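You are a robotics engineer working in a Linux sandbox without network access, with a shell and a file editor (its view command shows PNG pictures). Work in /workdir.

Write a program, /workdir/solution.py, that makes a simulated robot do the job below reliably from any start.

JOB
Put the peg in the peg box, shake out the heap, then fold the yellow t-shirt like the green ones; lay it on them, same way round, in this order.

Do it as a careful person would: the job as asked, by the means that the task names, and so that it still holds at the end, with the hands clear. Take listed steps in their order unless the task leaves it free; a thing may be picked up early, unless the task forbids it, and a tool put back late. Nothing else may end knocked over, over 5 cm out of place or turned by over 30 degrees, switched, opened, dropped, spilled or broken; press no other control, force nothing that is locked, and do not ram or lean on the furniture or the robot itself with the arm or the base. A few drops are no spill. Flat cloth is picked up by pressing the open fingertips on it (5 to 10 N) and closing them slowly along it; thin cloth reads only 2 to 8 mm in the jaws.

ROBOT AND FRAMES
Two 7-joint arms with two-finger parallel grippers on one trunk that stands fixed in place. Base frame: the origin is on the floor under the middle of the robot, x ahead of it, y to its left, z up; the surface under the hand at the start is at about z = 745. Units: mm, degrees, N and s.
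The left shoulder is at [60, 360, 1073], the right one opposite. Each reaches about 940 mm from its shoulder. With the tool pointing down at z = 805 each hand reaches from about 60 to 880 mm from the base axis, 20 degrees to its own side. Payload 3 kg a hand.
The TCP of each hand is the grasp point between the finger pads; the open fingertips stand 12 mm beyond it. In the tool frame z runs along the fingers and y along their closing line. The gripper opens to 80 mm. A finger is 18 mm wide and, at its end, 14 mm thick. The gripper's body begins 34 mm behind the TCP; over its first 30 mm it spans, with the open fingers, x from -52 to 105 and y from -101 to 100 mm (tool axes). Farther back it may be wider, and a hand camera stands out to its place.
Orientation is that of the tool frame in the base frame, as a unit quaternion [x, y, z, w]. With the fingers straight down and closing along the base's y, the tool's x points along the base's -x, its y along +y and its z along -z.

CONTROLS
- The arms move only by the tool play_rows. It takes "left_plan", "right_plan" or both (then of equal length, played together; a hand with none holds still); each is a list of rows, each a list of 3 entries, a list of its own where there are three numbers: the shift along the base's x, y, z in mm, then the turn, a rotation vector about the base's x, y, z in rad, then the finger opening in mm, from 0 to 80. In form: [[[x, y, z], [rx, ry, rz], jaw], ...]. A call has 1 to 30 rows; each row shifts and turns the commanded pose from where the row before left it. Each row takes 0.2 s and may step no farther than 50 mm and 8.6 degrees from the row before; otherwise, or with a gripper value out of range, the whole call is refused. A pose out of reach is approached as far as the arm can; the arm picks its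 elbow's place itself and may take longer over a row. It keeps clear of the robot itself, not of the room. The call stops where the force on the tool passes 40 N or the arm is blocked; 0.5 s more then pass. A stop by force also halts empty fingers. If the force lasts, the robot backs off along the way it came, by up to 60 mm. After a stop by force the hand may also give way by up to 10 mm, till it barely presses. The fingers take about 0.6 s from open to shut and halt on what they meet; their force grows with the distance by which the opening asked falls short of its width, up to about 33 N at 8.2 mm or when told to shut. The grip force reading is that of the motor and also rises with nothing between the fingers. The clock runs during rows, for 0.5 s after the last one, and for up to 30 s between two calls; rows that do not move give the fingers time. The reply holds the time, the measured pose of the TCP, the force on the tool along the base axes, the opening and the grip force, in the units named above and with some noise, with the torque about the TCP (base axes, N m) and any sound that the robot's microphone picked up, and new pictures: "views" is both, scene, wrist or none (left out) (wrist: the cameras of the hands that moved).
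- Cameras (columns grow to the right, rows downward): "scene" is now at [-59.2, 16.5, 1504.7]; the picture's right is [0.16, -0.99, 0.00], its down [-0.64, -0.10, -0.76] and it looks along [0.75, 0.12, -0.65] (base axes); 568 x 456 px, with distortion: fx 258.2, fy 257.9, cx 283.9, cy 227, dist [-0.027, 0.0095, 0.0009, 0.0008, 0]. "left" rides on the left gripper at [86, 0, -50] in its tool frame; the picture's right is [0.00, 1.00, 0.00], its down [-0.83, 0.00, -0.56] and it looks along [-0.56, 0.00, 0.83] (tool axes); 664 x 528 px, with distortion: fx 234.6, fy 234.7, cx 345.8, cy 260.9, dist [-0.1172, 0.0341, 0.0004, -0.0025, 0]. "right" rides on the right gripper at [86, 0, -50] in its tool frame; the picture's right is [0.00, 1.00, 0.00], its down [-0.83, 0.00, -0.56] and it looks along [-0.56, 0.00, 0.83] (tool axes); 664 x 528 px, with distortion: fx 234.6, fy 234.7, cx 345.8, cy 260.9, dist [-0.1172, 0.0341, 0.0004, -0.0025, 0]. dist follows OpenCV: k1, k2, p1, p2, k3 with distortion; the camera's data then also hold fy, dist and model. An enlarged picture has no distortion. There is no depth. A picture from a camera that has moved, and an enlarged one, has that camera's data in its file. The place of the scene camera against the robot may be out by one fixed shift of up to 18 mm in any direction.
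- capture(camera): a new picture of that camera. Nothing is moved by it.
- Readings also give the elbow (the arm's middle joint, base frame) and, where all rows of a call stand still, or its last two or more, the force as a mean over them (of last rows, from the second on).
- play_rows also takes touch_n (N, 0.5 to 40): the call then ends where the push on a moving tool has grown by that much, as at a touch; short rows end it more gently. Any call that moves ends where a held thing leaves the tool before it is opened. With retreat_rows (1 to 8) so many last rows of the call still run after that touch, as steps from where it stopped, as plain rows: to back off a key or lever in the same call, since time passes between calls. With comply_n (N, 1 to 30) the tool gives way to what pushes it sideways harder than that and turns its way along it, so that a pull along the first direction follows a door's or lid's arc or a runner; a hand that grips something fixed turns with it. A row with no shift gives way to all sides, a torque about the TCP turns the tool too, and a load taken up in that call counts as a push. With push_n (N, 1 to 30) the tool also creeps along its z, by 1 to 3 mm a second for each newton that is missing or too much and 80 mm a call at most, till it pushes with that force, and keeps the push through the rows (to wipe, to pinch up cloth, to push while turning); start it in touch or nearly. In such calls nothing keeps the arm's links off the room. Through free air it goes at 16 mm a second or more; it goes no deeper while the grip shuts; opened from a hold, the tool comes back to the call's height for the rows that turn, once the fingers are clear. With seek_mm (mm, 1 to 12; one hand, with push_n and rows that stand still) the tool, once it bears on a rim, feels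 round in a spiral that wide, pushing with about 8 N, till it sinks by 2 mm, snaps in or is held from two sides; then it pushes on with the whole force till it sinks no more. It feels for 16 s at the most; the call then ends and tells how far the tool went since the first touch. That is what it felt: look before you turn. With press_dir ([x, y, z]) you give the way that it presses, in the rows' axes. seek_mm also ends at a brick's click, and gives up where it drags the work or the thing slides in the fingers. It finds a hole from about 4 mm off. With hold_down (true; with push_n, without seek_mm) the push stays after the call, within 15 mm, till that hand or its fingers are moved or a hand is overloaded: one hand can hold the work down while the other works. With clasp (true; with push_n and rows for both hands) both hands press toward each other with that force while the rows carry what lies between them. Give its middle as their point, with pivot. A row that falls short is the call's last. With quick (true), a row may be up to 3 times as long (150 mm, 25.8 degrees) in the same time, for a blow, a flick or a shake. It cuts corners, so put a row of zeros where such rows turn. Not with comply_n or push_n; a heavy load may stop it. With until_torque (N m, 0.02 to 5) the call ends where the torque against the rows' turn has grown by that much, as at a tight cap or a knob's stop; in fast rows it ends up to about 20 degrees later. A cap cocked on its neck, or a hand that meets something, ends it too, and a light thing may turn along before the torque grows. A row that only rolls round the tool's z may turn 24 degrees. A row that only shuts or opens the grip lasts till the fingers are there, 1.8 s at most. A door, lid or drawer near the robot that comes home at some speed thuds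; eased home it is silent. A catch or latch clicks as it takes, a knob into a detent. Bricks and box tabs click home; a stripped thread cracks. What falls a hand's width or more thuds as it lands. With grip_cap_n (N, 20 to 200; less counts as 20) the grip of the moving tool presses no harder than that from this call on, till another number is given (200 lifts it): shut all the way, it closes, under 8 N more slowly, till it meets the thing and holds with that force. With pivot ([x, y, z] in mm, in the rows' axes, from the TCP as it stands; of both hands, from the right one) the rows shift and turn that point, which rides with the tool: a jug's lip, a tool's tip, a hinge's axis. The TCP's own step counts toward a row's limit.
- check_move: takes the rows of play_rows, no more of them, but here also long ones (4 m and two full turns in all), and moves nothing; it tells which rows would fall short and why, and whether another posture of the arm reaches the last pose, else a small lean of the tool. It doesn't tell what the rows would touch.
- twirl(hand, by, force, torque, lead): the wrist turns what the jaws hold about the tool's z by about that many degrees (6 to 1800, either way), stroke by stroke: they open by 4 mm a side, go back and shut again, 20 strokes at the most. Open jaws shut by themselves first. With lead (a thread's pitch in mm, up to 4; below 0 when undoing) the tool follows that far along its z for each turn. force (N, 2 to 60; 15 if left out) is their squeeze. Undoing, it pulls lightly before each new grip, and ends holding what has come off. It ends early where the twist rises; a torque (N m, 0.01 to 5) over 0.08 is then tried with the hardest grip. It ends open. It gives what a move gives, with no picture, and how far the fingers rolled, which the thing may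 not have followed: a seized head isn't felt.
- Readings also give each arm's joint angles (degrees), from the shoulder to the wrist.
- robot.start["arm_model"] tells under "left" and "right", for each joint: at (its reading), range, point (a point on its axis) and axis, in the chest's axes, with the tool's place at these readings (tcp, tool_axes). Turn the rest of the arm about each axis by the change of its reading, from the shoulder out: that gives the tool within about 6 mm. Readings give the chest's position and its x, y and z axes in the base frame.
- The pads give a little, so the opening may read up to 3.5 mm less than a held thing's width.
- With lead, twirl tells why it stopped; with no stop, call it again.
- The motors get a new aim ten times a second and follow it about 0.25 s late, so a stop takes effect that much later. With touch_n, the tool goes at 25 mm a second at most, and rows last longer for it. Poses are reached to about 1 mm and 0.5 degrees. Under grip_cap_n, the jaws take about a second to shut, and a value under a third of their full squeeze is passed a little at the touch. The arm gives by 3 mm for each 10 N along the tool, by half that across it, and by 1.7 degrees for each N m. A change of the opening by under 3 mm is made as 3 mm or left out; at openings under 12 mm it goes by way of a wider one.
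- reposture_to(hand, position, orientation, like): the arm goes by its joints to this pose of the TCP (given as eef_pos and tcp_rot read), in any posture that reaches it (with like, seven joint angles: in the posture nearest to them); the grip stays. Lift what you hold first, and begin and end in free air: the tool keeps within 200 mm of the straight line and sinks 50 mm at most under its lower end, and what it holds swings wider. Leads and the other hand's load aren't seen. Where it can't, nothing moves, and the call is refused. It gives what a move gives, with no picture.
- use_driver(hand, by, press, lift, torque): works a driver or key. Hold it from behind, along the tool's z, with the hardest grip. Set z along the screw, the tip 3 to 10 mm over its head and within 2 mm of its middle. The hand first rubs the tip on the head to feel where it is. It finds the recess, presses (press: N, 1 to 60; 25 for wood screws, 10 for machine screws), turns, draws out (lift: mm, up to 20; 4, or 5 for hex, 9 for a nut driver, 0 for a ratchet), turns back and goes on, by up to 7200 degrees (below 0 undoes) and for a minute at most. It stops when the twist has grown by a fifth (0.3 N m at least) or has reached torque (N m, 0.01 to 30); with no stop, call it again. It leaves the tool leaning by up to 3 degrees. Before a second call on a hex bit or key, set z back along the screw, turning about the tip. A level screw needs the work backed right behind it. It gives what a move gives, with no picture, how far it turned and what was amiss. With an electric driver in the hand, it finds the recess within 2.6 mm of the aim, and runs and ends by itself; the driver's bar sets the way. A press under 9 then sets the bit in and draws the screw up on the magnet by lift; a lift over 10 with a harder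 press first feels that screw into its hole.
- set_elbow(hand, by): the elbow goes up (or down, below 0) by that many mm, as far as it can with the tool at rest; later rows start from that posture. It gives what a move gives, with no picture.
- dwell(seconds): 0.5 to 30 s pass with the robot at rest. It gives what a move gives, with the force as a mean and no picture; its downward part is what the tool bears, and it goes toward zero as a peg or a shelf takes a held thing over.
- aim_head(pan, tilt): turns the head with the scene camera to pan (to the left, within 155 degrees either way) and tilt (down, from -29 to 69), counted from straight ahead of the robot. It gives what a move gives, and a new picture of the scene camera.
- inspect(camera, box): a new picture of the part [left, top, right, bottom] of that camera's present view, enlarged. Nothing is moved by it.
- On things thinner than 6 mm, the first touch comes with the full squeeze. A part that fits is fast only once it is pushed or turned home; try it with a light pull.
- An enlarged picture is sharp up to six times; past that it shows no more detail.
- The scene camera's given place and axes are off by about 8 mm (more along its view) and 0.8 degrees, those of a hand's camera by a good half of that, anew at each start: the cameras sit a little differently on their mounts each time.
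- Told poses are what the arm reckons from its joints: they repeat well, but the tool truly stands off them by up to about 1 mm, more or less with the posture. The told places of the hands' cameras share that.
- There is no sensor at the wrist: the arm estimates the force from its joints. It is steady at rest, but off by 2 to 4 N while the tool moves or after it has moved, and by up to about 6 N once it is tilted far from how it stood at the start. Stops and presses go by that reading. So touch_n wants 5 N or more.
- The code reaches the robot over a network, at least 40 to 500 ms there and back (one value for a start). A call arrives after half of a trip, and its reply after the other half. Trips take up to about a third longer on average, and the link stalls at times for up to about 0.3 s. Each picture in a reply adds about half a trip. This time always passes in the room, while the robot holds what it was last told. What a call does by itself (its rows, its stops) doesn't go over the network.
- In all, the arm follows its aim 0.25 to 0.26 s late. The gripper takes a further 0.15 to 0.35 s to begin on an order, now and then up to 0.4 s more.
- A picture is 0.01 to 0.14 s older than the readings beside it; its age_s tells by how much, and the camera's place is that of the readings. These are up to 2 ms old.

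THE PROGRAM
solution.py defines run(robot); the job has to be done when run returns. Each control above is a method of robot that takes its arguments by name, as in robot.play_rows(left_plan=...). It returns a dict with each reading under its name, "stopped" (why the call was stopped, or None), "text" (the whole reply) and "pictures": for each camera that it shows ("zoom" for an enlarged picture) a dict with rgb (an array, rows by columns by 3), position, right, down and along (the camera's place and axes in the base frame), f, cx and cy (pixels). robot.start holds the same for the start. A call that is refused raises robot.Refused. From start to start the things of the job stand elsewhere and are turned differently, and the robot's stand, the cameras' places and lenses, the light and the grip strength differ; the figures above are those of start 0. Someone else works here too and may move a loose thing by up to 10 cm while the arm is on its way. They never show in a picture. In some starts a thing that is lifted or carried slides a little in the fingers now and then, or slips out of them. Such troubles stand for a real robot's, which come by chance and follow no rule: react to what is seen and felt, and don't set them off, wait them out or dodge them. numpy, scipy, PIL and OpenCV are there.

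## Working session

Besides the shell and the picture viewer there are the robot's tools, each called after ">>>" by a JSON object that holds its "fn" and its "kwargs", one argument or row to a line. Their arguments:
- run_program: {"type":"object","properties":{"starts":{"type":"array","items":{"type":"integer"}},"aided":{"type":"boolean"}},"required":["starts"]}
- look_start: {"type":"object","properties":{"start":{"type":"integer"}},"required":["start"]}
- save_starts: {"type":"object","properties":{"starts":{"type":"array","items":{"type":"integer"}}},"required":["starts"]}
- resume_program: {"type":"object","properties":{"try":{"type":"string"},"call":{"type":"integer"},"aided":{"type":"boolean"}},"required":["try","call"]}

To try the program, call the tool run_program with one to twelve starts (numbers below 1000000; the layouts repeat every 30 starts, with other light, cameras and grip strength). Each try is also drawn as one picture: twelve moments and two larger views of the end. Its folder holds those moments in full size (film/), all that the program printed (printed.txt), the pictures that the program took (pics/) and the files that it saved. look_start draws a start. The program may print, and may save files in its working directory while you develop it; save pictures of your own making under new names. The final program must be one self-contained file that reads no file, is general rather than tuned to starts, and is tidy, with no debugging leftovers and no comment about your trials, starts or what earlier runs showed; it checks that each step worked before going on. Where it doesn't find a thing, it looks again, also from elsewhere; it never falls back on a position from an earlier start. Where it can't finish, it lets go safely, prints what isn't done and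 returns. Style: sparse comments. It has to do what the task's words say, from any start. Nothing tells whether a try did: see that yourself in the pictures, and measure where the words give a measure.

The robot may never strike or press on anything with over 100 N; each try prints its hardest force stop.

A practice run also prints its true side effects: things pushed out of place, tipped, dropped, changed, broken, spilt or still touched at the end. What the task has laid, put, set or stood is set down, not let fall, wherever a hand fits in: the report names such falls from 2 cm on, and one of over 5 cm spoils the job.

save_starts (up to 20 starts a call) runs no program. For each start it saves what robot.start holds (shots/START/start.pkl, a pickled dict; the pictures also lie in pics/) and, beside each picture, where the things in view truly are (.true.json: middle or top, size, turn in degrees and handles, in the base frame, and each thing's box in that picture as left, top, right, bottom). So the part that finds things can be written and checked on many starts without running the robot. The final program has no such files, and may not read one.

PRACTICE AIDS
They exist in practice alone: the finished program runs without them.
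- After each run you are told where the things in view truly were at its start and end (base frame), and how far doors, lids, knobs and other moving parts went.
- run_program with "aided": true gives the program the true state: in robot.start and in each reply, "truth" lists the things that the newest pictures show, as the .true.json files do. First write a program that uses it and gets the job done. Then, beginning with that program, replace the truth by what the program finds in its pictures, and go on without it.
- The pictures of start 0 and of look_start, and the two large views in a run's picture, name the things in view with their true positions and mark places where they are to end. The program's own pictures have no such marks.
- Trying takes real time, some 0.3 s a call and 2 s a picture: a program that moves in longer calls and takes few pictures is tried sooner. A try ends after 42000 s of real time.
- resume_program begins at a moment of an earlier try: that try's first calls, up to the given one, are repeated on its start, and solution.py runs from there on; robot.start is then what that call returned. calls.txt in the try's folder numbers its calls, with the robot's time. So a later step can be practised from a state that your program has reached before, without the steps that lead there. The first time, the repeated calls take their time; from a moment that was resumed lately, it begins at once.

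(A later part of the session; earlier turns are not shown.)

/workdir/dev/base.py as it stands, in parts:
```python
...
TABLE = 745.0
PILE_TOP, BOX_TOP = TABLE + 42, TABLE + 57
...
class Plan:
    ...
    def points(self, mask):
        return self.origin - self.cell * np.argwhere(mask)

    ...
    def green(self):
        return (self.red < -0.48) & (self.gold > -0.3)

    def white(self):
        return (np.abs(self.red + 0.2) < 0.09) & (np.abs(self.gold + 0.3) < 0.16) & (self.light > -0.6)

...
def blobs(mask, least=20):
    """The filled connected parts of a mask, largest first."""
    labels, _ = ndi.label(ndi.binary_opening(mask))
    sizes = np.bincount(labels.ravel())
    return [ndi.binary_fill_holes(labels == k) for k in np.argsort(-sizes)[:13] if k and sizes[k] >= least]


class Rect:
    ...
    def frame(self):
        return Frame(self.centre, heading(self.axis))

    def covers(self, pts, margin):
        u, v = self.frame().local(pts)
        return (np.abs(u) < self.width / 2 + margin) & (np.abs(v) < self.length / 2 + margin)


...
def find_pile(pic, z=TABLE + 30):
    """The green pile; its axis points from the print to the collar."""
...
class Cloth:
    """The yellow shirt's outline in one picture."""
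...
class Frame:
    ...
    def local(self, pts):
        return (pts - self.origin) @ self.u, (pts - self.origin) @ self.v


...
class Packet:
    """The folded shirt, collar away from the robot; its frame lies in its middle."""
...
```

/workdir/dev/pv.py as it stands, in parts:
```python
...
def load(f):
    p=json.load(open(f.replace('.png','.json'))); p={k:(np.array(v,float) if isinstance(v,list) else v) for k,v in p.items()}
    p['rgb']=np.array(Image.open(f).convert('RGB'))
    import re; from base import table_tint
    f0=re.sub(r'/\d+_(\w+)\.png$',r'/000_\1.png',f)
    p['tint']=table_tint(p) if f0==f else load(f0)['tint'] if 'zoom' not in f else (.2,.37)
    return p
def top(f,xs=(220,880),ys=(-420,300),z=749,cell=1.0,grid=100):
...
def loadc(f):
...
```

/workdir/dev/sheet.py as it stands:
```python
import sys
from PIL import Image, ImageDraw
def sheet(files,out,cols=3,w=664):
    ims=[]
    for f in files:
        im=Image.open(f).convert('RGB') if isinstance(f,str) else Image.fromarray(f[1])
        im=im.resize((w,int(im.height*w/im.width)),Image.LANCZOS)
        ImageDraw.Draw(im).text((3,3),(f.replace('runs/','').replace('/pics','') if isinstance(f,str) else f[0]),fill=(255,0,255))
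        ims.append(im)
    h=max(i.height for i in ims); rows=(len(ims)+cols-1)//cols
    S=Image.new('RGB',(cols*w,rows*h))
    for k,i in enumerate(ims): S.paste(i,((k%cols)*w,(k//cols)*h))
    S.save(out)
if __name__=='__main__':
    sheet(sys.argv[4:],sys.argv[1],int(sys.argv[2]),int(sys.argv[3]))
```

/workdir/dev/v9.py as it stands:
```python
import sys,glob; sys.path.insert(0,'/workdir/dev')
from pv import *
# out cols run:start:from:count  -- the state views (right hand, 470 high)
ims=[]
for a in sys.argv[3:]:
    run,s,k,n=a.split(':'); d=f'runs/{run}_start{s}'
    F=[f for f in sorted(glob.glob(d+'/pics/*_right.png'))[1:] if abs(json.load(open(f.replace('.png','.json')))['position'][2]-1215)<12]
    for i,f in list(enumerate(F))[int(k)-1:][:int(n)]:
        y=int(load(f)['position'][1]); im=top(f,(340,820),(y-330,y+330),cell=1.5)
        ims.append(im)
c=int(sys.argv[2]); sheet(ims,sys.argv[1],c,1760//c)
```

```bash
cd /workdir; md5sum solution.py dev/final_c.py; cat dev/p4_cloth.py
```

```text
41182ac47b66471cf0f94da5c567e90d  solution.py
41182ac47b66471cf0f94da5c567e90d  dev/final_c.py




class Area:
    """The free part of the table, and where the collar is to lie for folding."""

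    def __init__(self, near, right, box, pile):
        self.near, self.box = near, box
        self.left = min(box.pts[:, 1].min(), pile.pts[:, 1].min() - 10, right + 720)
        self.middle = np.array([590, (right + self.left) / 2])
        self.collar = np.array([max(near + 22, 315), min(self.left - 278, -55)])

    def roll(self, xy):
        """The lean that lifts the left hand's camera over the peg box when its fingertips are at xy."""
        return float(np.interp(np.linalg.norm(self.box.pts - xy - (0, 90), axis=1).min(), [45, 90], [9, 0]))


def rest(hand):
    return pose_at(hand, (520, 390 * SIDE[hand]), TABLE + 290, -45 * SIDE[hand])


def view_cloth(arms, about, z=TABLE + 4, height=470):
    """Look down on the shirt with both hands empty."""
    for shift in ((0, 0), (80, -160), (-100, 320), (0, 200), (0, -360)):
        first = [{h: arms.raised(h, TABLE + 110) for h in HANDS}]
        also = {"left": rest("left"), "jaw": dict.fromkeys(HANDS, 80)}
        about = np.add(about, shift)
        cloth = Cloth(arms.look("right", about, height, first=first, also=also), about, z)
        arrived = arms.arrived
        if not arrived:
            arms.move({h: shifted(arms.pose(h), (0, 80 * SIDE[h]), 30) for h in HANDS})
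        arms.tidy()
        if arrived and cloth.area > 8000:
            return cloth
    raise Stuck("the yellow t-shirt can't be seen")


def pinch_pose(arms, hand, xy, yaw, lean, opening):
    """Fingertips just over the surface. At the limits of its reach the hand leans less as asked, or turns."""
    z = arms.floor(xy) + (0.7 if arms.misses == 0 else -0.3)
    for turn in sorted(range(-200, 201, 10), key=lambda a: min(abs(a), abs(abs(a) - 180) + 35)):
        if abs(yaw + turn - mid_yaw(hand, xy)) < 155:
            turned = Frame((0, 0), 90 + nearest(turn, 0, 180)).at(*lean)
            for share in (1, 0.5, 0):
                pose = tips_at(hand, xy, z, yaw + turn, share * turned, opening, level=True)
                if dist(arms.feasible(hand, pose), pose) < 0.1:
                    return pose
    return None


def pinch(arms, spots, opening=40, least=0.6):
    """Press the open fingertips on the cloth and shut them slowly; spots gives each hand its xy, yaw and lean.
    Tells whether every hand then holds at least that thickness."""
    low = {h: pinch_pose(arms, h, *spot, opening) for h, spot in spots.items()}
    held = False
    if all(pose is not None for pose in low.values()):
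        def at(z):
            return {h: shifted(pose, z=z) for h, pose in low.items()}

        up = {h: arms.raised(h, TABLE + 90) for h in spots}
        if arms.move({**up, "jaw": dict.fromkeys(spots, opening)}, at(70), {**at(16), "speed": 30}):
            tilt = min(abs(rotation(pose).as_matrix()[2, 1]) for pose in low.values())
            sink = round(0.3 * tilt * opening)
            shut = [{**at(-k * sink), "jaw": dict.fromkeys(spots, (1 - k) * opening)} for k in (0.25, 0.5, 0.75, 1)]
            arms.move({**at(0), "speed": 9}, *shut, {"wait": 2})
            if "left the tool" in arms.last["text"]:
                # A thick fold that gives way between the half-shut fingers reads as a loss.
                arms.move(shut[-1], {"wait": 2})
            held = not arms.last["stopped"] and all(arms.holds(h, least) for h in spots)
    arms.misses = 0 if held else arms.misses + 1
    return held


def let_go(arms, onward, opening=40, sweep=18, rise=8):
    """Open the hands and draw them up and on, each along its own direction."""
    away = {h: shifted(arms.pose(h), sweep * np.asarray(way), rise) for h, way in onward.items()}
    clear = {h: shifted(away[h], 10 * np.asarray(way), 70) for h, way in onward.items()}
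    arms.move({"jaw": dict.fromkeys(onward, opening)}, away, clear, speed=40)


def put_down(arms, onward=(0, 0), opening=36):
    """Lower whatever cloth is still held high, well clear of the table's edge, and let go."""
    high = {h: arms.pose(h) for h in HANDS if arms.holds(h) and arms.pose(h)[2] > PILE_TOP + 40}
    if high:
        arms.move({h: pose_at(h, (max(p[0], 470), p[1]), PILE_TOP + 30, p[3]) for h, p in high.items()}, speed=45)
    busy = [h for h in HANDS if arms.jaw[h] == 0 or arms.pose(h)[2] < TABLE + 60]
    if busy:
        let_go(arms, dict.fromkeys(busy, onward), opening)


def shake(poses, times=2):
    low = {h: shifted(p, z=-70) for h, p in poses.items()}
    return [{**low, "speed": 140}, {**poses, "speed": 140}] * times


def lifted(arms, hands, by):
    return {h: shifted(arms.pose(h), z=by) for h in hands}


def spots_abreast(points, pitch=0, area=None):
    """Both hands side by side, closing across the line between them; pitch leans their tips away from the robot."""
    frame = Frame((0, 0), heading(points["left"] - points["right"]) - 90)
    spots = {}
    for hand, xy in points.items():
        across, ahead = frame.local(xy - SHOULDER[hand][:2])
        far = np.interp(math.hypot(across, ahead), [420, 560], [0, 1])
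        # Close to its shoulder a hand leans well only within its arm's plane; farther out the wrists keep apart.
        roll = (1 - far) * pitch * np.clip(across / max(ahead, 1), -1, 1)
        close, lift = dist(*points.values()) < 200, area.roll(points["left"]) if area else 0
        roll += close * far * 3 - lift if hand == "left" else -close * (far * 9 + lift / 3)
        spots[hand] = xy, frame.angle - 90 * SIDE[hand], roll * frame.u + pitch * frame.v
    return spots


def abreast(frame, v, z, gap, pitch=0, splay=0):
    """The poses of both hands side by side; splay leans the right wrist farther from the left one."""
    spots = spots_abreast({h: frame.at(-SIDE[h] * gap / 2, v) for h in HANDS}, pitch)
    return {h: tips_at(h, xy, z, yaw, lean - (h == "right") * splay * frame.u) for h, (xy, yaw, lean) in spots.items()}


def span(arms):
    return dist(*(pose[:3] + rotation(pose).apply([0, 0, TIP]) for pose in map(arms.pose, HANDS)))


def pinch_end(arms, area, frame, u, v):
    """Take the cloth at two points that lie left and right of a frame's middle."""
    right, left = sorted((frame.at(s * u, v - 4 * min(arms.misses, 3)) for s in (1, -1)), key=lambda p: p[1])
    return pinch(arms, spots_abreast({"left": left, "right": right}, 0, area))


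def tip_spot(arms, hand, cloth, score):
    tip, inward = cloth.tip(score)
    yaw = easy_yaw(hand, tip, heading(inward), 360)
    return tip + (14 + 14 * min(arms.misses, 3)) * inward, yaw, (0, 0)


def trail(arms, hand, start, end, yaw):
    """Shake what the hand holds, then trail it over the table so that its lowest tip lies last."""
    top = {hand: pose_at(hand, start, start[2], yaw)}
    arms.move(lifted(arms, [hand], 150), top, *shake(top), {hand: pose_at(hand, end, end[2], yaw), "speed": 65})
    return arms.arrived and arms.holds(hand)


def open_heap(arms, area, cloth):
    """Take the heap by its top and shake it out."""
    top = cloth.pts[np.argmax(cloth.depth(cloth.pts) - cloth.away(cloth.pts.mean(0)))]
    x, y = area.near + 300, max(area.left - 170, -90)
    for z in (70, 45, 25):
        over = {"right": pose_at("right", top, TABLE + 155, 90), "jaw": {"right": 50}}
        arms.move(over, {"right": pose_at("right", top, TABLE + z, 90), "speed": 40}, {"jaw": {"right": 0}})
        if arms.holds("right"):
            arms.misses = 0
            break
    held = arms.holds("right") or pinch(arms, {"right": (top, 90, (0, 0))})
    shaken = held and trail(arms, "right", (x, y, TABLE + 470), (x, y - 400, TABLE + 40), -55)
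    put_down(arms)
    return shaken


def spread(arms, area):
    """Shake the cloth between both hands and lay it down away from the robot."""
    frame, gap = Frame((max(400, area.near + 60), max(area.middle[1], area.collar[1] - 30)), 0), span(arms)
    high = abreast(frame, 0, TABLE + 385, gap)
    arms.move(lifted(arms, HANDS, 90), high, *shake(high, 3), abreast(frame, 0, TABLE + 305, gap),
              {**abreast(frame, 330, TABLE + 20, gap), "speed": 60})
    put_down(arms, (1, 0))


def hang_out(arms, area):
    """Trail what the right hand holds to the right, which leaves a true corner for the left hand."""
    x, y = area.near + 270, area.middle[1] + 230
    arms.move({"left": pose_at("left", (470, max(y + 330, 390)), TABLE + 260, -45)})
    return trail(arms, "right", (x, y, TABLE + 540), (x, y - 550, TABLE + 50), 80) and "hung"


def hang_by_tip(arms, area, cloth, score):
    return pinch(arms, {"right": tip_spot(arms, "right", cloth, score)}) and hang_out(arms, area)


def draw_out(arms, area, spot):
    """Hang the cloth from the left hand and take its lowest tip with the right; spread it if these are far corners."""
    x, y = within("left", np.array([area.near + 260, max(area.middle[1] - 230, -330)]), 840)
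    start, end = np.array([x, y, TABLE + 540]), np.array([max(area.near + 170, 420), y + 560, TABLE + 95])
    arms.move({"left": pose_at("left", spot[0], TABLE + 140, easy_yaw("left", spot[0], spot[1])),
               "right": pose_at("right", (470, min(y - 330, -390)), TABLE + 260, 45)})
    if not (pinch(arms, {"left": spot}) and trail(arms, "left", start, end, -80)):
        return None
    about = (start + 0.25 * (end - start))[:2]
    for _ in range(3):
        first = [{"right": arms.raised("right", TABLE + 110), "jaw": {"right": 80}}]
        cloth = Cloth(arms.look("right", about, 380, 80, first), about)
        score = cloth.away(end[:2]) * (cloth.pts[:, 1] < end[1])
        if cloth.area > 5000 and pinch(arms, {"right": tip_spot(arms, "right", cloth, score)}):
            note(arms, "span", "right", span(arms))
            if span(arms) > 435:
                spread(arms, area)
                return "spread"
            let_go(arms, {"left": (0, 1)})
            return hang_out(arms, area)
    return None


def open_further(arms, area, cloth, last):
    """Work from tip to tip. After a spread, the one on the right is the true corner."""
    if arms.misses > 2:
        return open_heap(arms, area, cloth) and "heap"
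    level = arms.floor(cloth.pts, 35) == np.minimum(arms.floor(cloth.pts, -35), PILE_TOP)
    score = cloth.away(cloth.pts.mean(0) + (0, 160 if last == "spread" else -160)) * level * (cloth.pts[:, 0] > area.near + 25)
    spot = tip_spot(arms, "left", cloth, score)
    if last == "spread" or pinch_pose(arms, "left", *spot, 40) is None:
        return hang_by_tip(arms, area, cloth, score)
    return draw_out(arms, area, spot)


def spread_by_hem(arms, area, hem):
    """Shake the shirt upside down, which frees its shoulders, and lay those down nearest to the robot."""
    if not pinch_end(arms, area, hem, HALF - 20, -10):
        return False
    frame, gap = Frame((max(370, area.near + 50), area.collar[1]), 0), span(arms)
    high = abreast(frame, 120, TABLE + LENGTH + 100, gap)
    arms.move(lifted(arms, HANDS, 150), high, *shake(high, 3), abreast(frame, 0, TABLE + LENGTH + 10, gap),
              {**abreast(frame, 440, TABLE + 50, gap), "speed": 55})
    put_down(arms, (1, 0))
    return True


def lay_flat(arms, area, collar):
    """Take the shirt by its shoulders, shake it and lay it down, collar toward the robot."""
    if not pinch_end(arms, area, collar, HALF, top_edge(HALF) - 8):
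        return False
    gap, drop = span(arms), LENGTH + top_edge(HALF) - 10
    frame = Frame(area.collar + (LENGTH - drop, 0), 0)
    high = abreast(frame, drop - 40, TABLE + drop + 100, gap)
    if arms.move(lifted(arms, HANDS, 150), high, *shake(high, 3)):
        arms.move(abreast(frame, min(drop + 95, 850 - frame.origin[0]), TABLE + drop + 45, gap), {"wait": 1},
                  abreast(frame, 50, TABLE + 28, gap), {**abreast(frame, 0, TABLE + 8, gap), "speed": 30}, speed=48)
    put_down(arms, (-1, 0))
    return True


def sleeve_tip(cloth, frame, side):
    u, v = frame.local(cloth.pts)
    return cloth.tip(side * u - 0.3 * np.abs(v + 90))[0]


def flatten(arms, area, cloth):
    """Shake the shirt out till it lies flat and face down, collar toward the robot. Gives its outline and frame."""
    done = [None]
    while True:
        (collar, collar_misfit), (hem, hem_misfit) = find_collar(cloth), find_hem(cloth)
        slack = 4.8 if cloth.area > 115000 else 3.3 if cloth.area > 76000 else 0
        has_collar = collar_misfit < slack and abs(collar.v[0]) > 0.5 and arms.misses < 3
        has_hem = hem_misfit < 6 and abs(hem.v[0]) > 0.5 and arms.misses < 5
        note(arms, "state", done[-1], cloth.area, cloth.printed, collar_misfit, hem_misfit, arms.misses)
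        if has_collar and done[-1] == "shoulders" and not cloth.printed:
            frame, misfit = fit_shirt(cloth, collar)
            sleeves = [abs(frame.local(sleeve_tip(cloth, frame, s))[0]) for s in (1, -1)]
            note(arms, "flat", frame.origin, frame.angle, misfit, sleeves)
            if misfit < 7 and min(sleeves) > HALF + 12 and dist(frame.origin, area.collar) < 45 and frame.v[0] < -0.99:
                return cloth, Frame(frame.origin, nearest(frame.angle, 180))
        if arms.last["t"] - arms.robot.start["t"] > PATIENCE:
            raise Stuck("the t-shirt won't lie flat")
        if cloth.printed and cloth.area > 115000 and (has_collar and collar.v[0] < 0 or has_hem and hem.v[0] > 0):
            # Bringing its left sleeve to the right turns it over.
            step = hang_by_tip(arms, area, cloth, cloth.pts @ (-0.3, 1))
        elif has_collar and (done[-1] != "shoulders" or not has_hem and done[-2] != "shoulders"):
            step = lay_flat(arms, area, collar) and "shoulders"
        elif has_hem and done[-2:] != ["hem"] * 2:
            step = spread_by_hem(arms, area, hem) and "hem"
        else:
            step = open_further(arms, area, cloth, done[-1])
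        done += [step] if step else []
        put_down(arms)
        cloth = view_cloth(arms, area.collar + (LENGTH / 2 if step == "shoulders" else 260, 0))
```

```bash
cd /workdir; python3 dev/v9.py out/b.png 7 036:506:1:25; python3 - <<'E'
import sys,glob; sys.path.insert(0,'/workdir/dev')
from pv import *
import inspect, pv
print(inspect.getsource(pv))
E
```

```text
import sys,json,glob; sys.path.insert(0,'/workdir/dev')
import numpy as np, cv2
from PIL import Image
from sheet import sheet
from base import project
def load(f):
    p=json.load(open(f.replace('.png','.json'))); p={k:(np.array(v,float) if isinstance(v,list) else v) for k,v in p.items()}
    p['rgb']=np.array(Image.open(f).convert('RGB'))
    import re; from base import table_tint
    f0=re.sub(r'/\d+_(\w+)\.png$',r'/000_\1.png',f)
    p['tint']=table_tint(p) if f0==f else load(f0)['tint'] if 'zoom' not in f else (.2,.37)
    return p
def top(f,xs=(220,880),ys=(-420,300),z=749,cell=1.0,grid=100):
    p=load(f) if isinstance(f,str) else f
    x,y=np.meshgrid(np.arange(xs[1],xs[0],-cell),np.arange(ys[1],ys[0],-cell),indexing='ij')
    uv=project(p,np.stack([x,y,x*0+z],-1)).astype(np.float32)
    im=cv2.remap(p['rgb'],uv[...,0],uv[...,1],cv2.INTER_CUBIC)
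    for gx in range(0,1200,grid):
        for gy in range(-900,900,grid):
            cv2.drawMarker(im,(int((ys[1]-gy)/cell),int((xs[1]-gx)/cell)),(0,0,255),cv2.MARKER_CROSS,5)
        cv2.putText(im,str(gx),(0,int((xs[1]-gx)/cell)),0,.4,(0,0,255))
    for gy in range(-900,900,grid): cv2.putText(im,str(gy),(int((ys[1]-gy)/cell)-10,im.shape[0]-3),0,.4,(0,0,255))
    return (f.replace('runs/','').replace('/pics','') if isinstance(f,str) else '',im)
def loadc(f):
    import re; from base import mount_error, rotation, unit
    p=load(f); p0=load(re.sub(r'/\d+_(\w+)\.png$',r'/000_\1.png',f))
    pose=np.zeros(6); pose[:3]=p0['position']-rotation(pose).apply([86,0,-50])
    m=mount_error(p0,pose,80.0)
    if m is None: return p
    A=lambda q:np.stack([q['right'],q['down'],q['along']],1)
    p['position']=p['position']+A(p)@A(p0).T@rotation(pose).apply(m)
    return p
```

View /workdir/out/b.png

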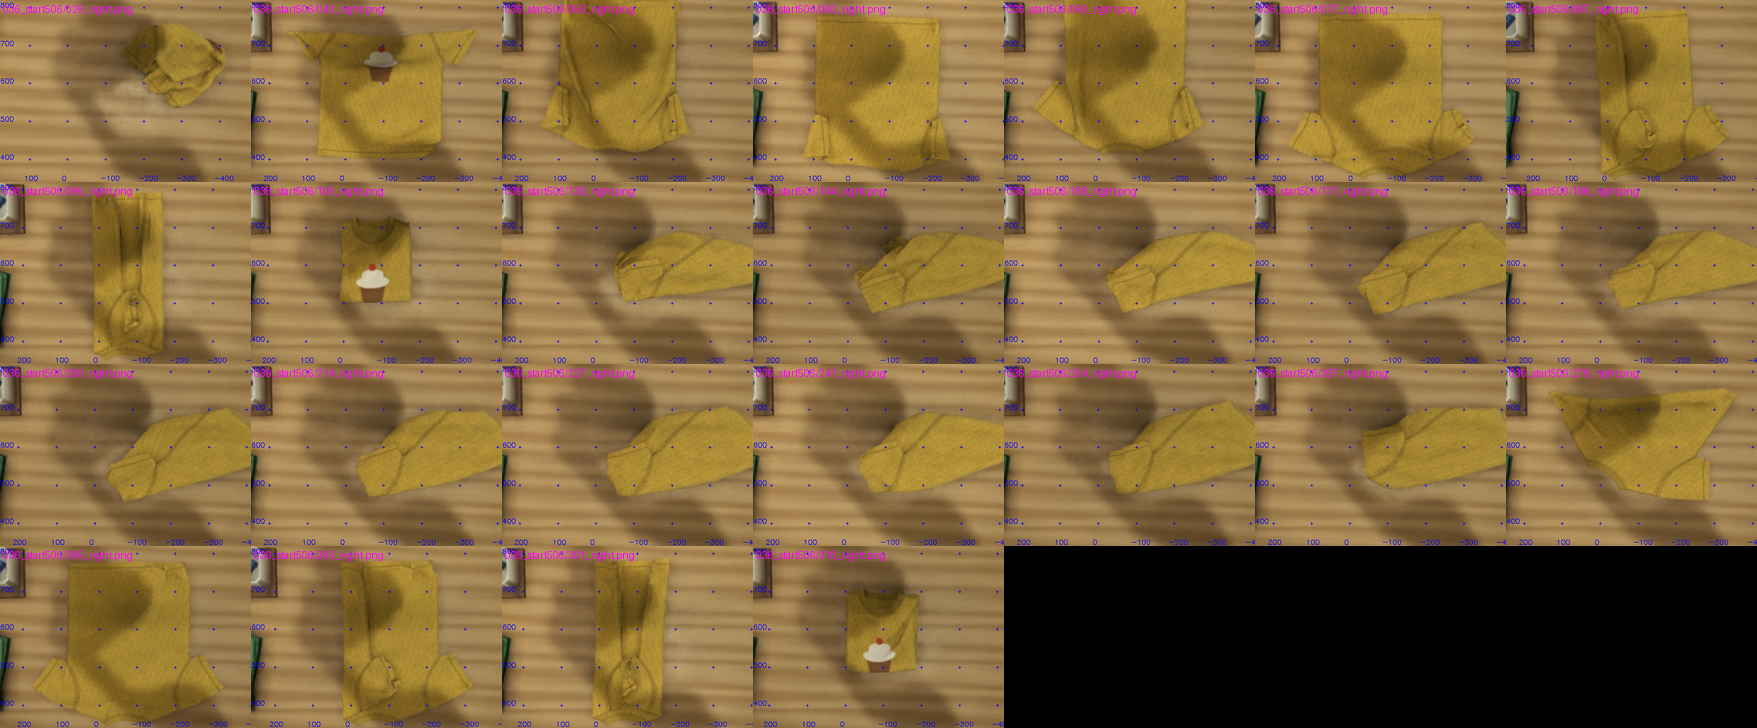

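```bash
cd /workdir; cat > dev/t20.py <<'E'
import sys,glob; sys.path.insert(0,'/workdir/dev')
from pv import *
from base import *
d='runs/036_start506'
p=loadc(d+'/pics/105_right.png'); c=Cloth(p,p['position'][:2],TABLE+10); k=Packet(c)
marks=blobs(c.mask&c.plan.white(),400)
print(k.width,k.length,k.square,k.front_up,k.frame.local(c.plan.points(marks[0]).mean(0)))
fs=sorted(glob.glob(d+'/pics/*.png'))
ims=[top(d+'/pics/105_right.png',(450,750),(-250,50),z=755,cell=.7)]
for f in fs:
    n=int(f.split('/')[-1][:3])
    if 158<=n<=186: ims.append((f[-13:],np.array(Image.open(f).convert('RGB'))))
print(len(ims))
sheet(ims[:16],'out/b.png',4,440)
E
python3 dev/t20.py; sed -n 300,466p solution.py
```

```text
182.19943088864807 221.35441618812584 True True (np.float64(-9.44641825541171), np.float64(-52.84703109206281))
9
        centre, (a, b), angle = cv2.minAreaRect(pts.astype(np.float32))
        self.pts, self.centre = pts, np.array(centre)
        self.length, self.width = max(a, b) + cell, min(a, b) + cell
        self.axis = toward(angle if a >= b else angle + 90)
        self.fill = len(pts) * cell ** 2 / (self.length * self.width)

    def frame(self):
        return Frame(self.centre, heading(self.axis))

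    def covers(self, pts, margin):
        u, v = self.frame().local(pts)
        return (np.abs(u) < self.width / 2 + margin) & (np.abs(v) < self.length / 2 + margin)


def find_peg(pic, z=TABLE + 20):
    plan = Plan(pic, z)
    for blob in blobs(ndi.binary_closing(ndi.binary_opening(plan.blue(), np.ones((2, 2))), np.ones((3, 3)), 3), 100):
        peg = Rect(plan.points(blob), plan.cell)
        if 45 < peg.length < 120 and peg.width < 55:
            peg.axis = np.linalg.eigh(np.cov(peg.pts.T))[1][:, 1]
            return peg
    return None


def find_box(pic):
    plan = Plan(pic, TABLE + 52)
    for blob in blobs(ndi.binary_closing(plan.white()), 600):
        box = Rect(plan.points(blob), plan.cell)
        if not (85 < box.length < 175 and 60 < box.width < 150 and box.fill > 0.78):
            continue
        ring = ndi.binary_dilation(blob, iterations=8) & ~ndi.binary_dilation(blob, iterations=2)
        if ((plan.red > -0.12) & plan.seen)[ring].mean() > 0.8 and plan.brown()[blob].mean() < 0.04:
            return box
    return None


def find_pile(pic, z=TABLE + 30):
    """The green pile; its axis points from the print to the collar."""
    plan = Plan(pic, z)
    for blob in blobs(plan.green(), 3000)[:1]:
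        hull = np.zeros(blob.shape, np.uint8)
        cv2.fillConvexPoly(hull, cv2.convexHull(np.argwhere(blob)[:, ::-1].astype(np.int32)), 1)
        pile = Rect(plan.points(hull > 0), plan.cell)
        pile.whole = plan.seen[ndi.binary_dilation(hull, iterations=4)].all() and pile.fill > 0.88
        marks = blobs(ndi.binary_erosion(hull, iterations=6) & plan.white() & ~blob | blob & plan.white(), 150)
        pile.mark = plan.points(marks[0]).mean(0) if marks else None
        if marks and (pile.centre - pile.mark) @ pile.axis < 0:
            pile.axis = -pile.axis
        return pile
    return None


def table_corner(*pics):
    """The x of the table's near edge and the y of its right one."""
    for pic in pics:
        plan = Plan(pic, cell=4, about=(600, -200), half=(520, 700))
        for top in blobs(ndi.binary_opening(plan.wood() | plan.yellow(), iterations=3), 5000)[:1]:
            return np.percentile(plan.points(top), 0.3, axis=0)
    raise Stuck("the table's edges can't be seen")


class Cloth:
    """The yellow shirt's outline in one picture."""

    def __init__(self, pic, about, z=TABLE + 4):
        self.plan = plan = Plan(pic, z, about=about, half=(400, 480))
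        yellow = plan.yellow()
        parts = blobs(yellow, 400)
        self.mask = parts[0] if parts else np.zeros_like(yellow)
        if parts:
            # The print belongs to the shirt, also where it runs over an edge.
            reach = int(40 / plan.cell)
            near = ndi.distance_transform_edt(~self.mask) < reach
            inner = ndi.distance_transform_edt(near) > reach
            self.mask = blobs(ndi.binary_closing(yellow | self.mask | inner & ~plan.wood() & (plan.gold < 0.02)))[0]
        self.pts = plan.points(self.mask)
        self.area = len(self.pts) * plan.cell ** 2
        inside, outside = ndi.distance_transform_edt(self.mask), ndi.distance_transform_edt(~self.mask)
        self.printed = (ndi.binary_erosion(self.mask, iterations=8) & plan.white()).sum() * plan.cell ** 2 > 600
        self.field = ndi.gaussian_filter(np.where(self.mask, inside - 0.5, 0.5 - outside), 0.7) * plan.cell

    def depth(self, pts):
        """How far inside the outline the points lie; negative outside."""
        return self.plan.sample(self.field, np.atleast_2d(pts))

    def away(self, xy):
        return np.linalg.norm(self.pts - xy, axis=1)

    def outline(self):
        line = max(cv2.findContours(self.mask.astype(np.uint8), cv2.RETR_EXTERNAL, cv2.CHAIN_APPROX_NONE)[0], key=len)
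        return self.plan.origin - self.plan.cell * line[:, 0, ::-1]

    def edge(self, start, direction):
        """How far from start the cloth ends along a direction."""
        steps = np.arange(0, 330.0)
        inside = steps[self.depth(start + np.outer(steps, direction)) > 0]
        return inside.max() if len(inside) else 0.0

    def tip(self, score):
        """The point that scores highest, and the direction into the cloth from there."""
        p = self.pts[np.argsort(score)[-5:]].mean(0)
        return p, unit(self.pts[np.linalg.norm(self.pts - p, axis=1) < 50].mean(0) - p)


class Frame:
    """Shirt coordinates on the table: u across, v from the hem toward the collar."""

    def __init__(self, origin, angle):
        self.origin, self.angle = np.asarray(origin, float), angle
        self.v, self.u = toward(angle), toward(angle - 90)

    def at(self, u, v):
        return self.origin + np.multiply.outer(u, self.u) + np.multiply.outer(v, self.v)

    def local(self, pts):
        return (pts - self.origin) @ self.u, (pts - self.origin) @ self.v


def top_edge(u):
    """The shirt's upper edge, below the line through the tips of its collar."""
    return np.interp(np.abs(u), [0, 25, 42, 53, 70, 140, 250], [-12, -9, -3, 0, -9, -40, -97])


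def find_end(cloth, u, v):
    """The frame in which an end of the shirt, given by points on its edge, fits the outline best, and the misfit in mm."""
    def misfit(x):
        frame = Frame(x[:2], x[2])
        body = np.minimum(cloth.depth(frame.at(np.linspace(-70, 70, 6), np.full(6, -53))) - 15, 0)
        return np.r_[cloth.depth(frame.at(u, v)), 0.3 * body]

    line = cloth.outline()
    seeds = []
    for k in range(0, len(line), 4):
        chord = line[(k + 28) % len(line)] - line[(k - 28) % len(line)]
        for angle in (heading(chord) + 90, heading(chord) - 90):
            seeds.append(np.r_[line[k] - v[len(v) // 2] * toward(angle), angle])
    seeds.sort(key=lambda x: np.mean(misfit(x) ** 2))
    best = min((least_squares(misfit, x, x_scale=[1, 1, 0.5], max_nfev=20) for x in seeds[:10]), key=lambda fit: fit.cost)
    return Frame(best.x[:2], best.x[2]), math.sqrt(2 * best.cost / len(u))


def find_collar(cloth):
    u = np.r_[np.linspace(-150, -80, 6), np.linspace(-70, 70, 21), np.linspace(80, 150, 6)]
    return find_end(cloth, u, top_edge(u))


def find_hem(cloth):
    side = np.linspace(-150, -25, 6)
    return find_end(cloth, np.r_[[-HALF] * 6, np.linspace(-135, 135, 15), [HALF] * 6], np.r_[side, np.zeros(15), side])


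def fit_shirt(cloth, guess, folded=()):
    """Fit the flat shirt to the outline, leaving out sides that are folded in. Gives its frame and the misfit."""
    u = np.linspace(-66 if -1 in folded else -130, 66 if 1 in folded else 130, 36)
    sides = [(np.full(10, s * HALF), np.linspace(15 - LENGTH, -200, 10)) for s in (1, -1) if s not in folded]
    along = np.linspace(20 - LENGTH, -60, 24)

    def misfit(x):
        longer, crease = x[3:]
        ends = (u, top_edge(u) + longer), (u[::3], np.full(12, -LENGTH - longer))
        creases = [(np.full(24, s * crease), along) for s in folded if len(folded) == 2]
        return cloth.depth(Frame(x[:2], x[2]).at(*np.concatenate([*ends, *sides, *creases], axis=1)))

    fit = least_squares(misfit, np.r_[guess.origin, guess.angle, 4, 0.6 * HALF], loss="soft_l1", f_scale=4,
                        x_scale=[1, 1, 0.3, 1, 1], max_nfev=40)
    return Frame(fit.x[:2], fit.x[2]), math.sqrt(np.mean(fit.fun ** 2) + (fit.x[3] - 3) ** 2 / 2)
```

View /workdir/out/b.png

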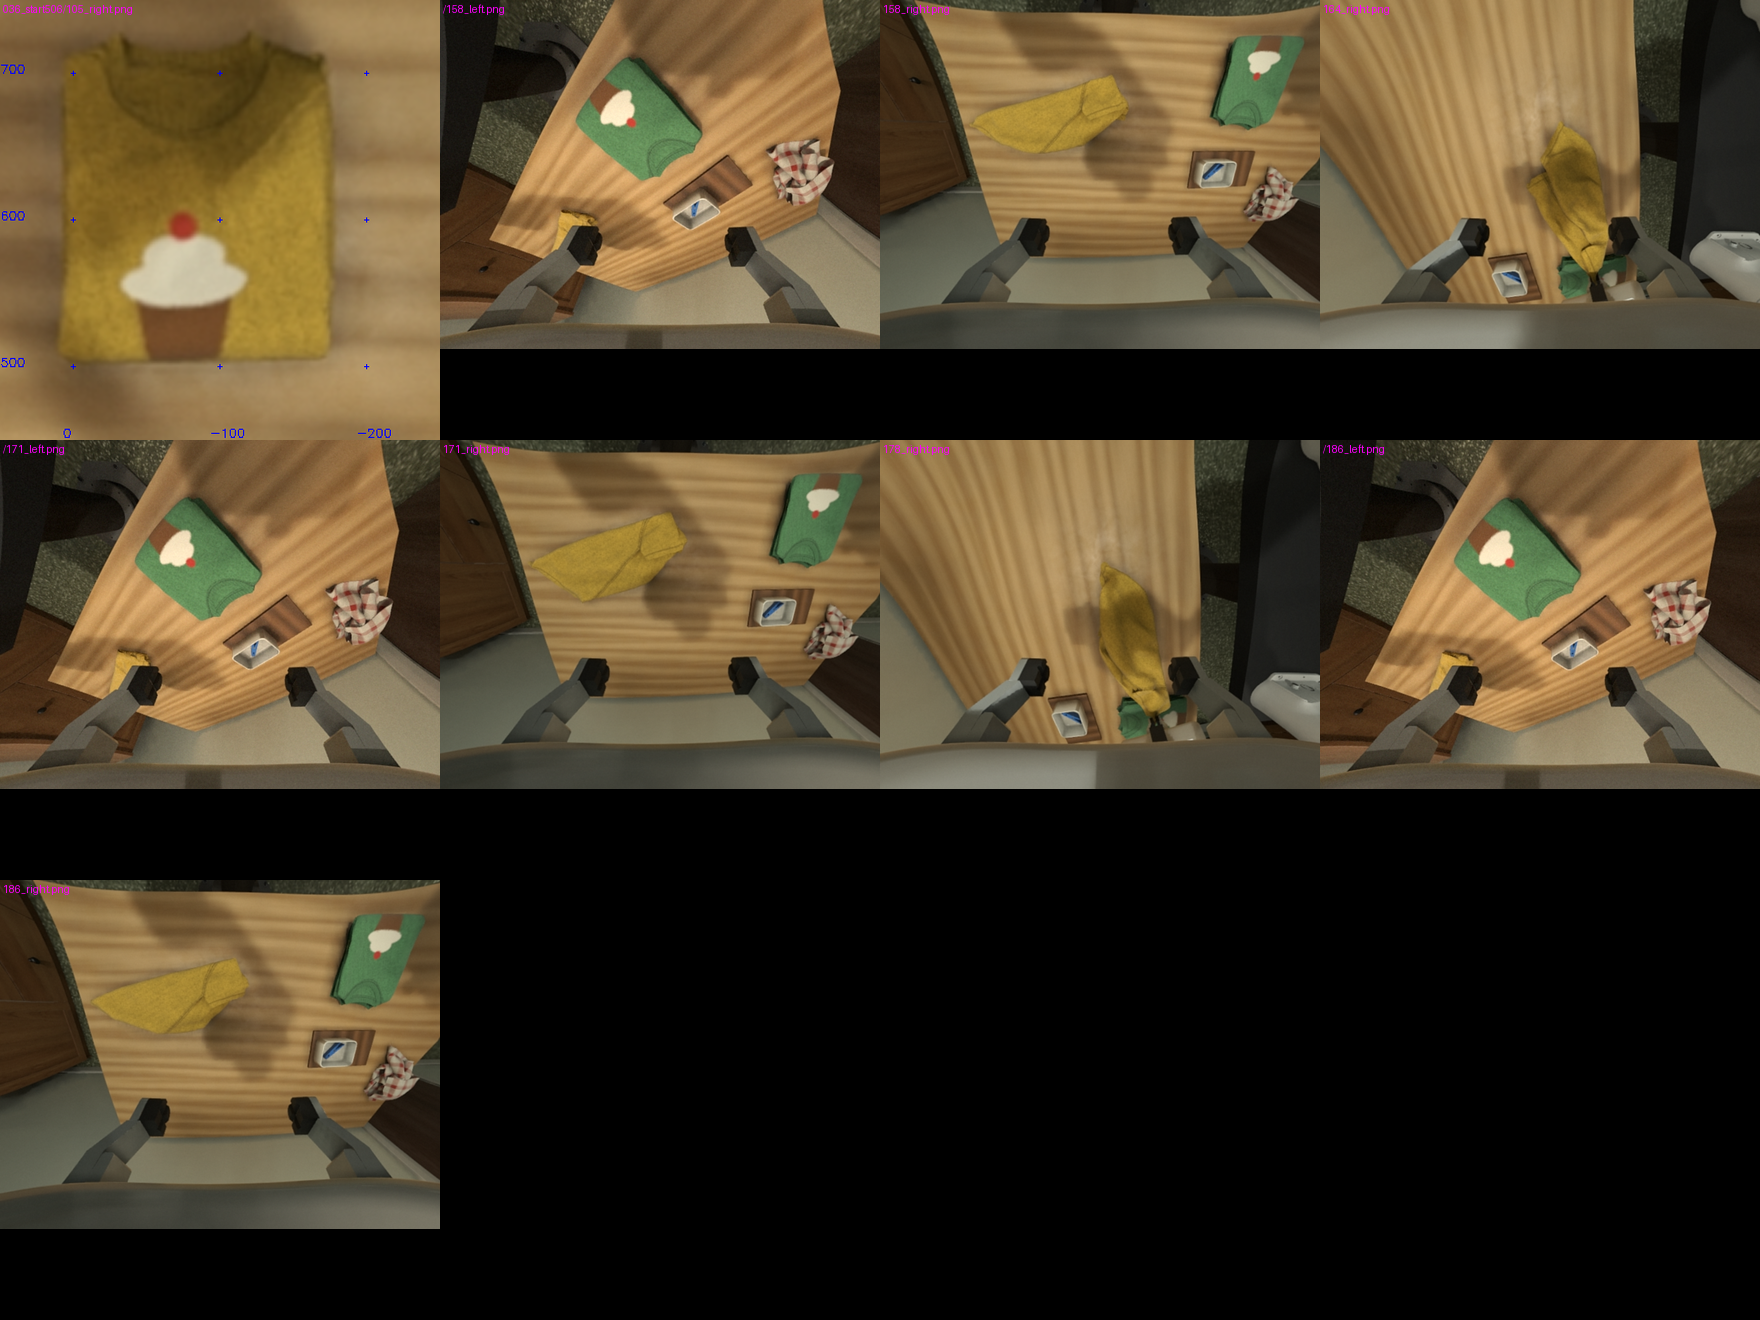

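```bash
cd /workdir; cat > dev/t20.py <<'E'
import sys,glob; sys.path.insert(0,'/workdir/dev')
from pv import *
from base import *
d='runs/036_start506'
fs=sorted(glob.glob(d+'/pics/*.png'))
ims=[]
for f in fs:
    n=int(f.split('/')[-1][:3])
    z=json.load(open(f.replace('.png','.json')))['position']
    if 106<=n<=130:
        print(f,z)
        if abs(z[2]-1145)<10 and 'left' in f:
            ims.append(top(f,(z[0]-180,z[0]+180),(z[1]-180,z[1]+180),z=790,cell=.8))
            p=loadc(f); pile=find_pile(p) if len(ims)==1 else pile
            c=Cloth(p,pile.centre,PILE_TOP+10)
            if c.area>8000:
                k=Packet(c); u,v=pile.frame().local(c.pts)
                print(k.width,k.length,k.square,k.front_up,np.r_[u.max(),-u.min(),v.max(),-v.min()]-np.repeat([pile.width,pile.length],2)/2, pile.covers(c.plan.points(ndi.binary_opening(c.plan.green())), 110).sum() * c.plan.cell ** 2)
        elif 'right' in f and z[1]<100: ims.append((f[-13:],np.array(Image.open(f).convert('RGB'))))
sheet(ims[:8],'out/b.png',4,400)
E
python3 dev/t20.py
```

```text
runs/036_start506/pics/107_left.png [496.4, 336.0, 1145.6]
177.8632957223237 198.92926860728352 True True [ 367.43186866 -362.66452003  121.53329471 -135.29292443] 26296.0
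runs/036_start506/pics/107_right.png [459.8, -451.5, 1086.0]
runs/036_start506/pics/115_left.png [493.7, 336.9, 1145.0]
188.85157605901546 227.14438701076355 False True [ 1.10786072 20.52236566  7.04315926  5.93375658] 0.0
runs/036_start506/pics/115_right.png [459.4, -450.9, 1085.2]
runs/036_start506/pics/122_right.png [556.1, -165.1, 1126.8]
runs/036_start506/pics/130_left.png [458.6, 451.2, 1085.3]
runs/036_start506/pics/130_right.png [589.6, -82.0, 1213.3]
```

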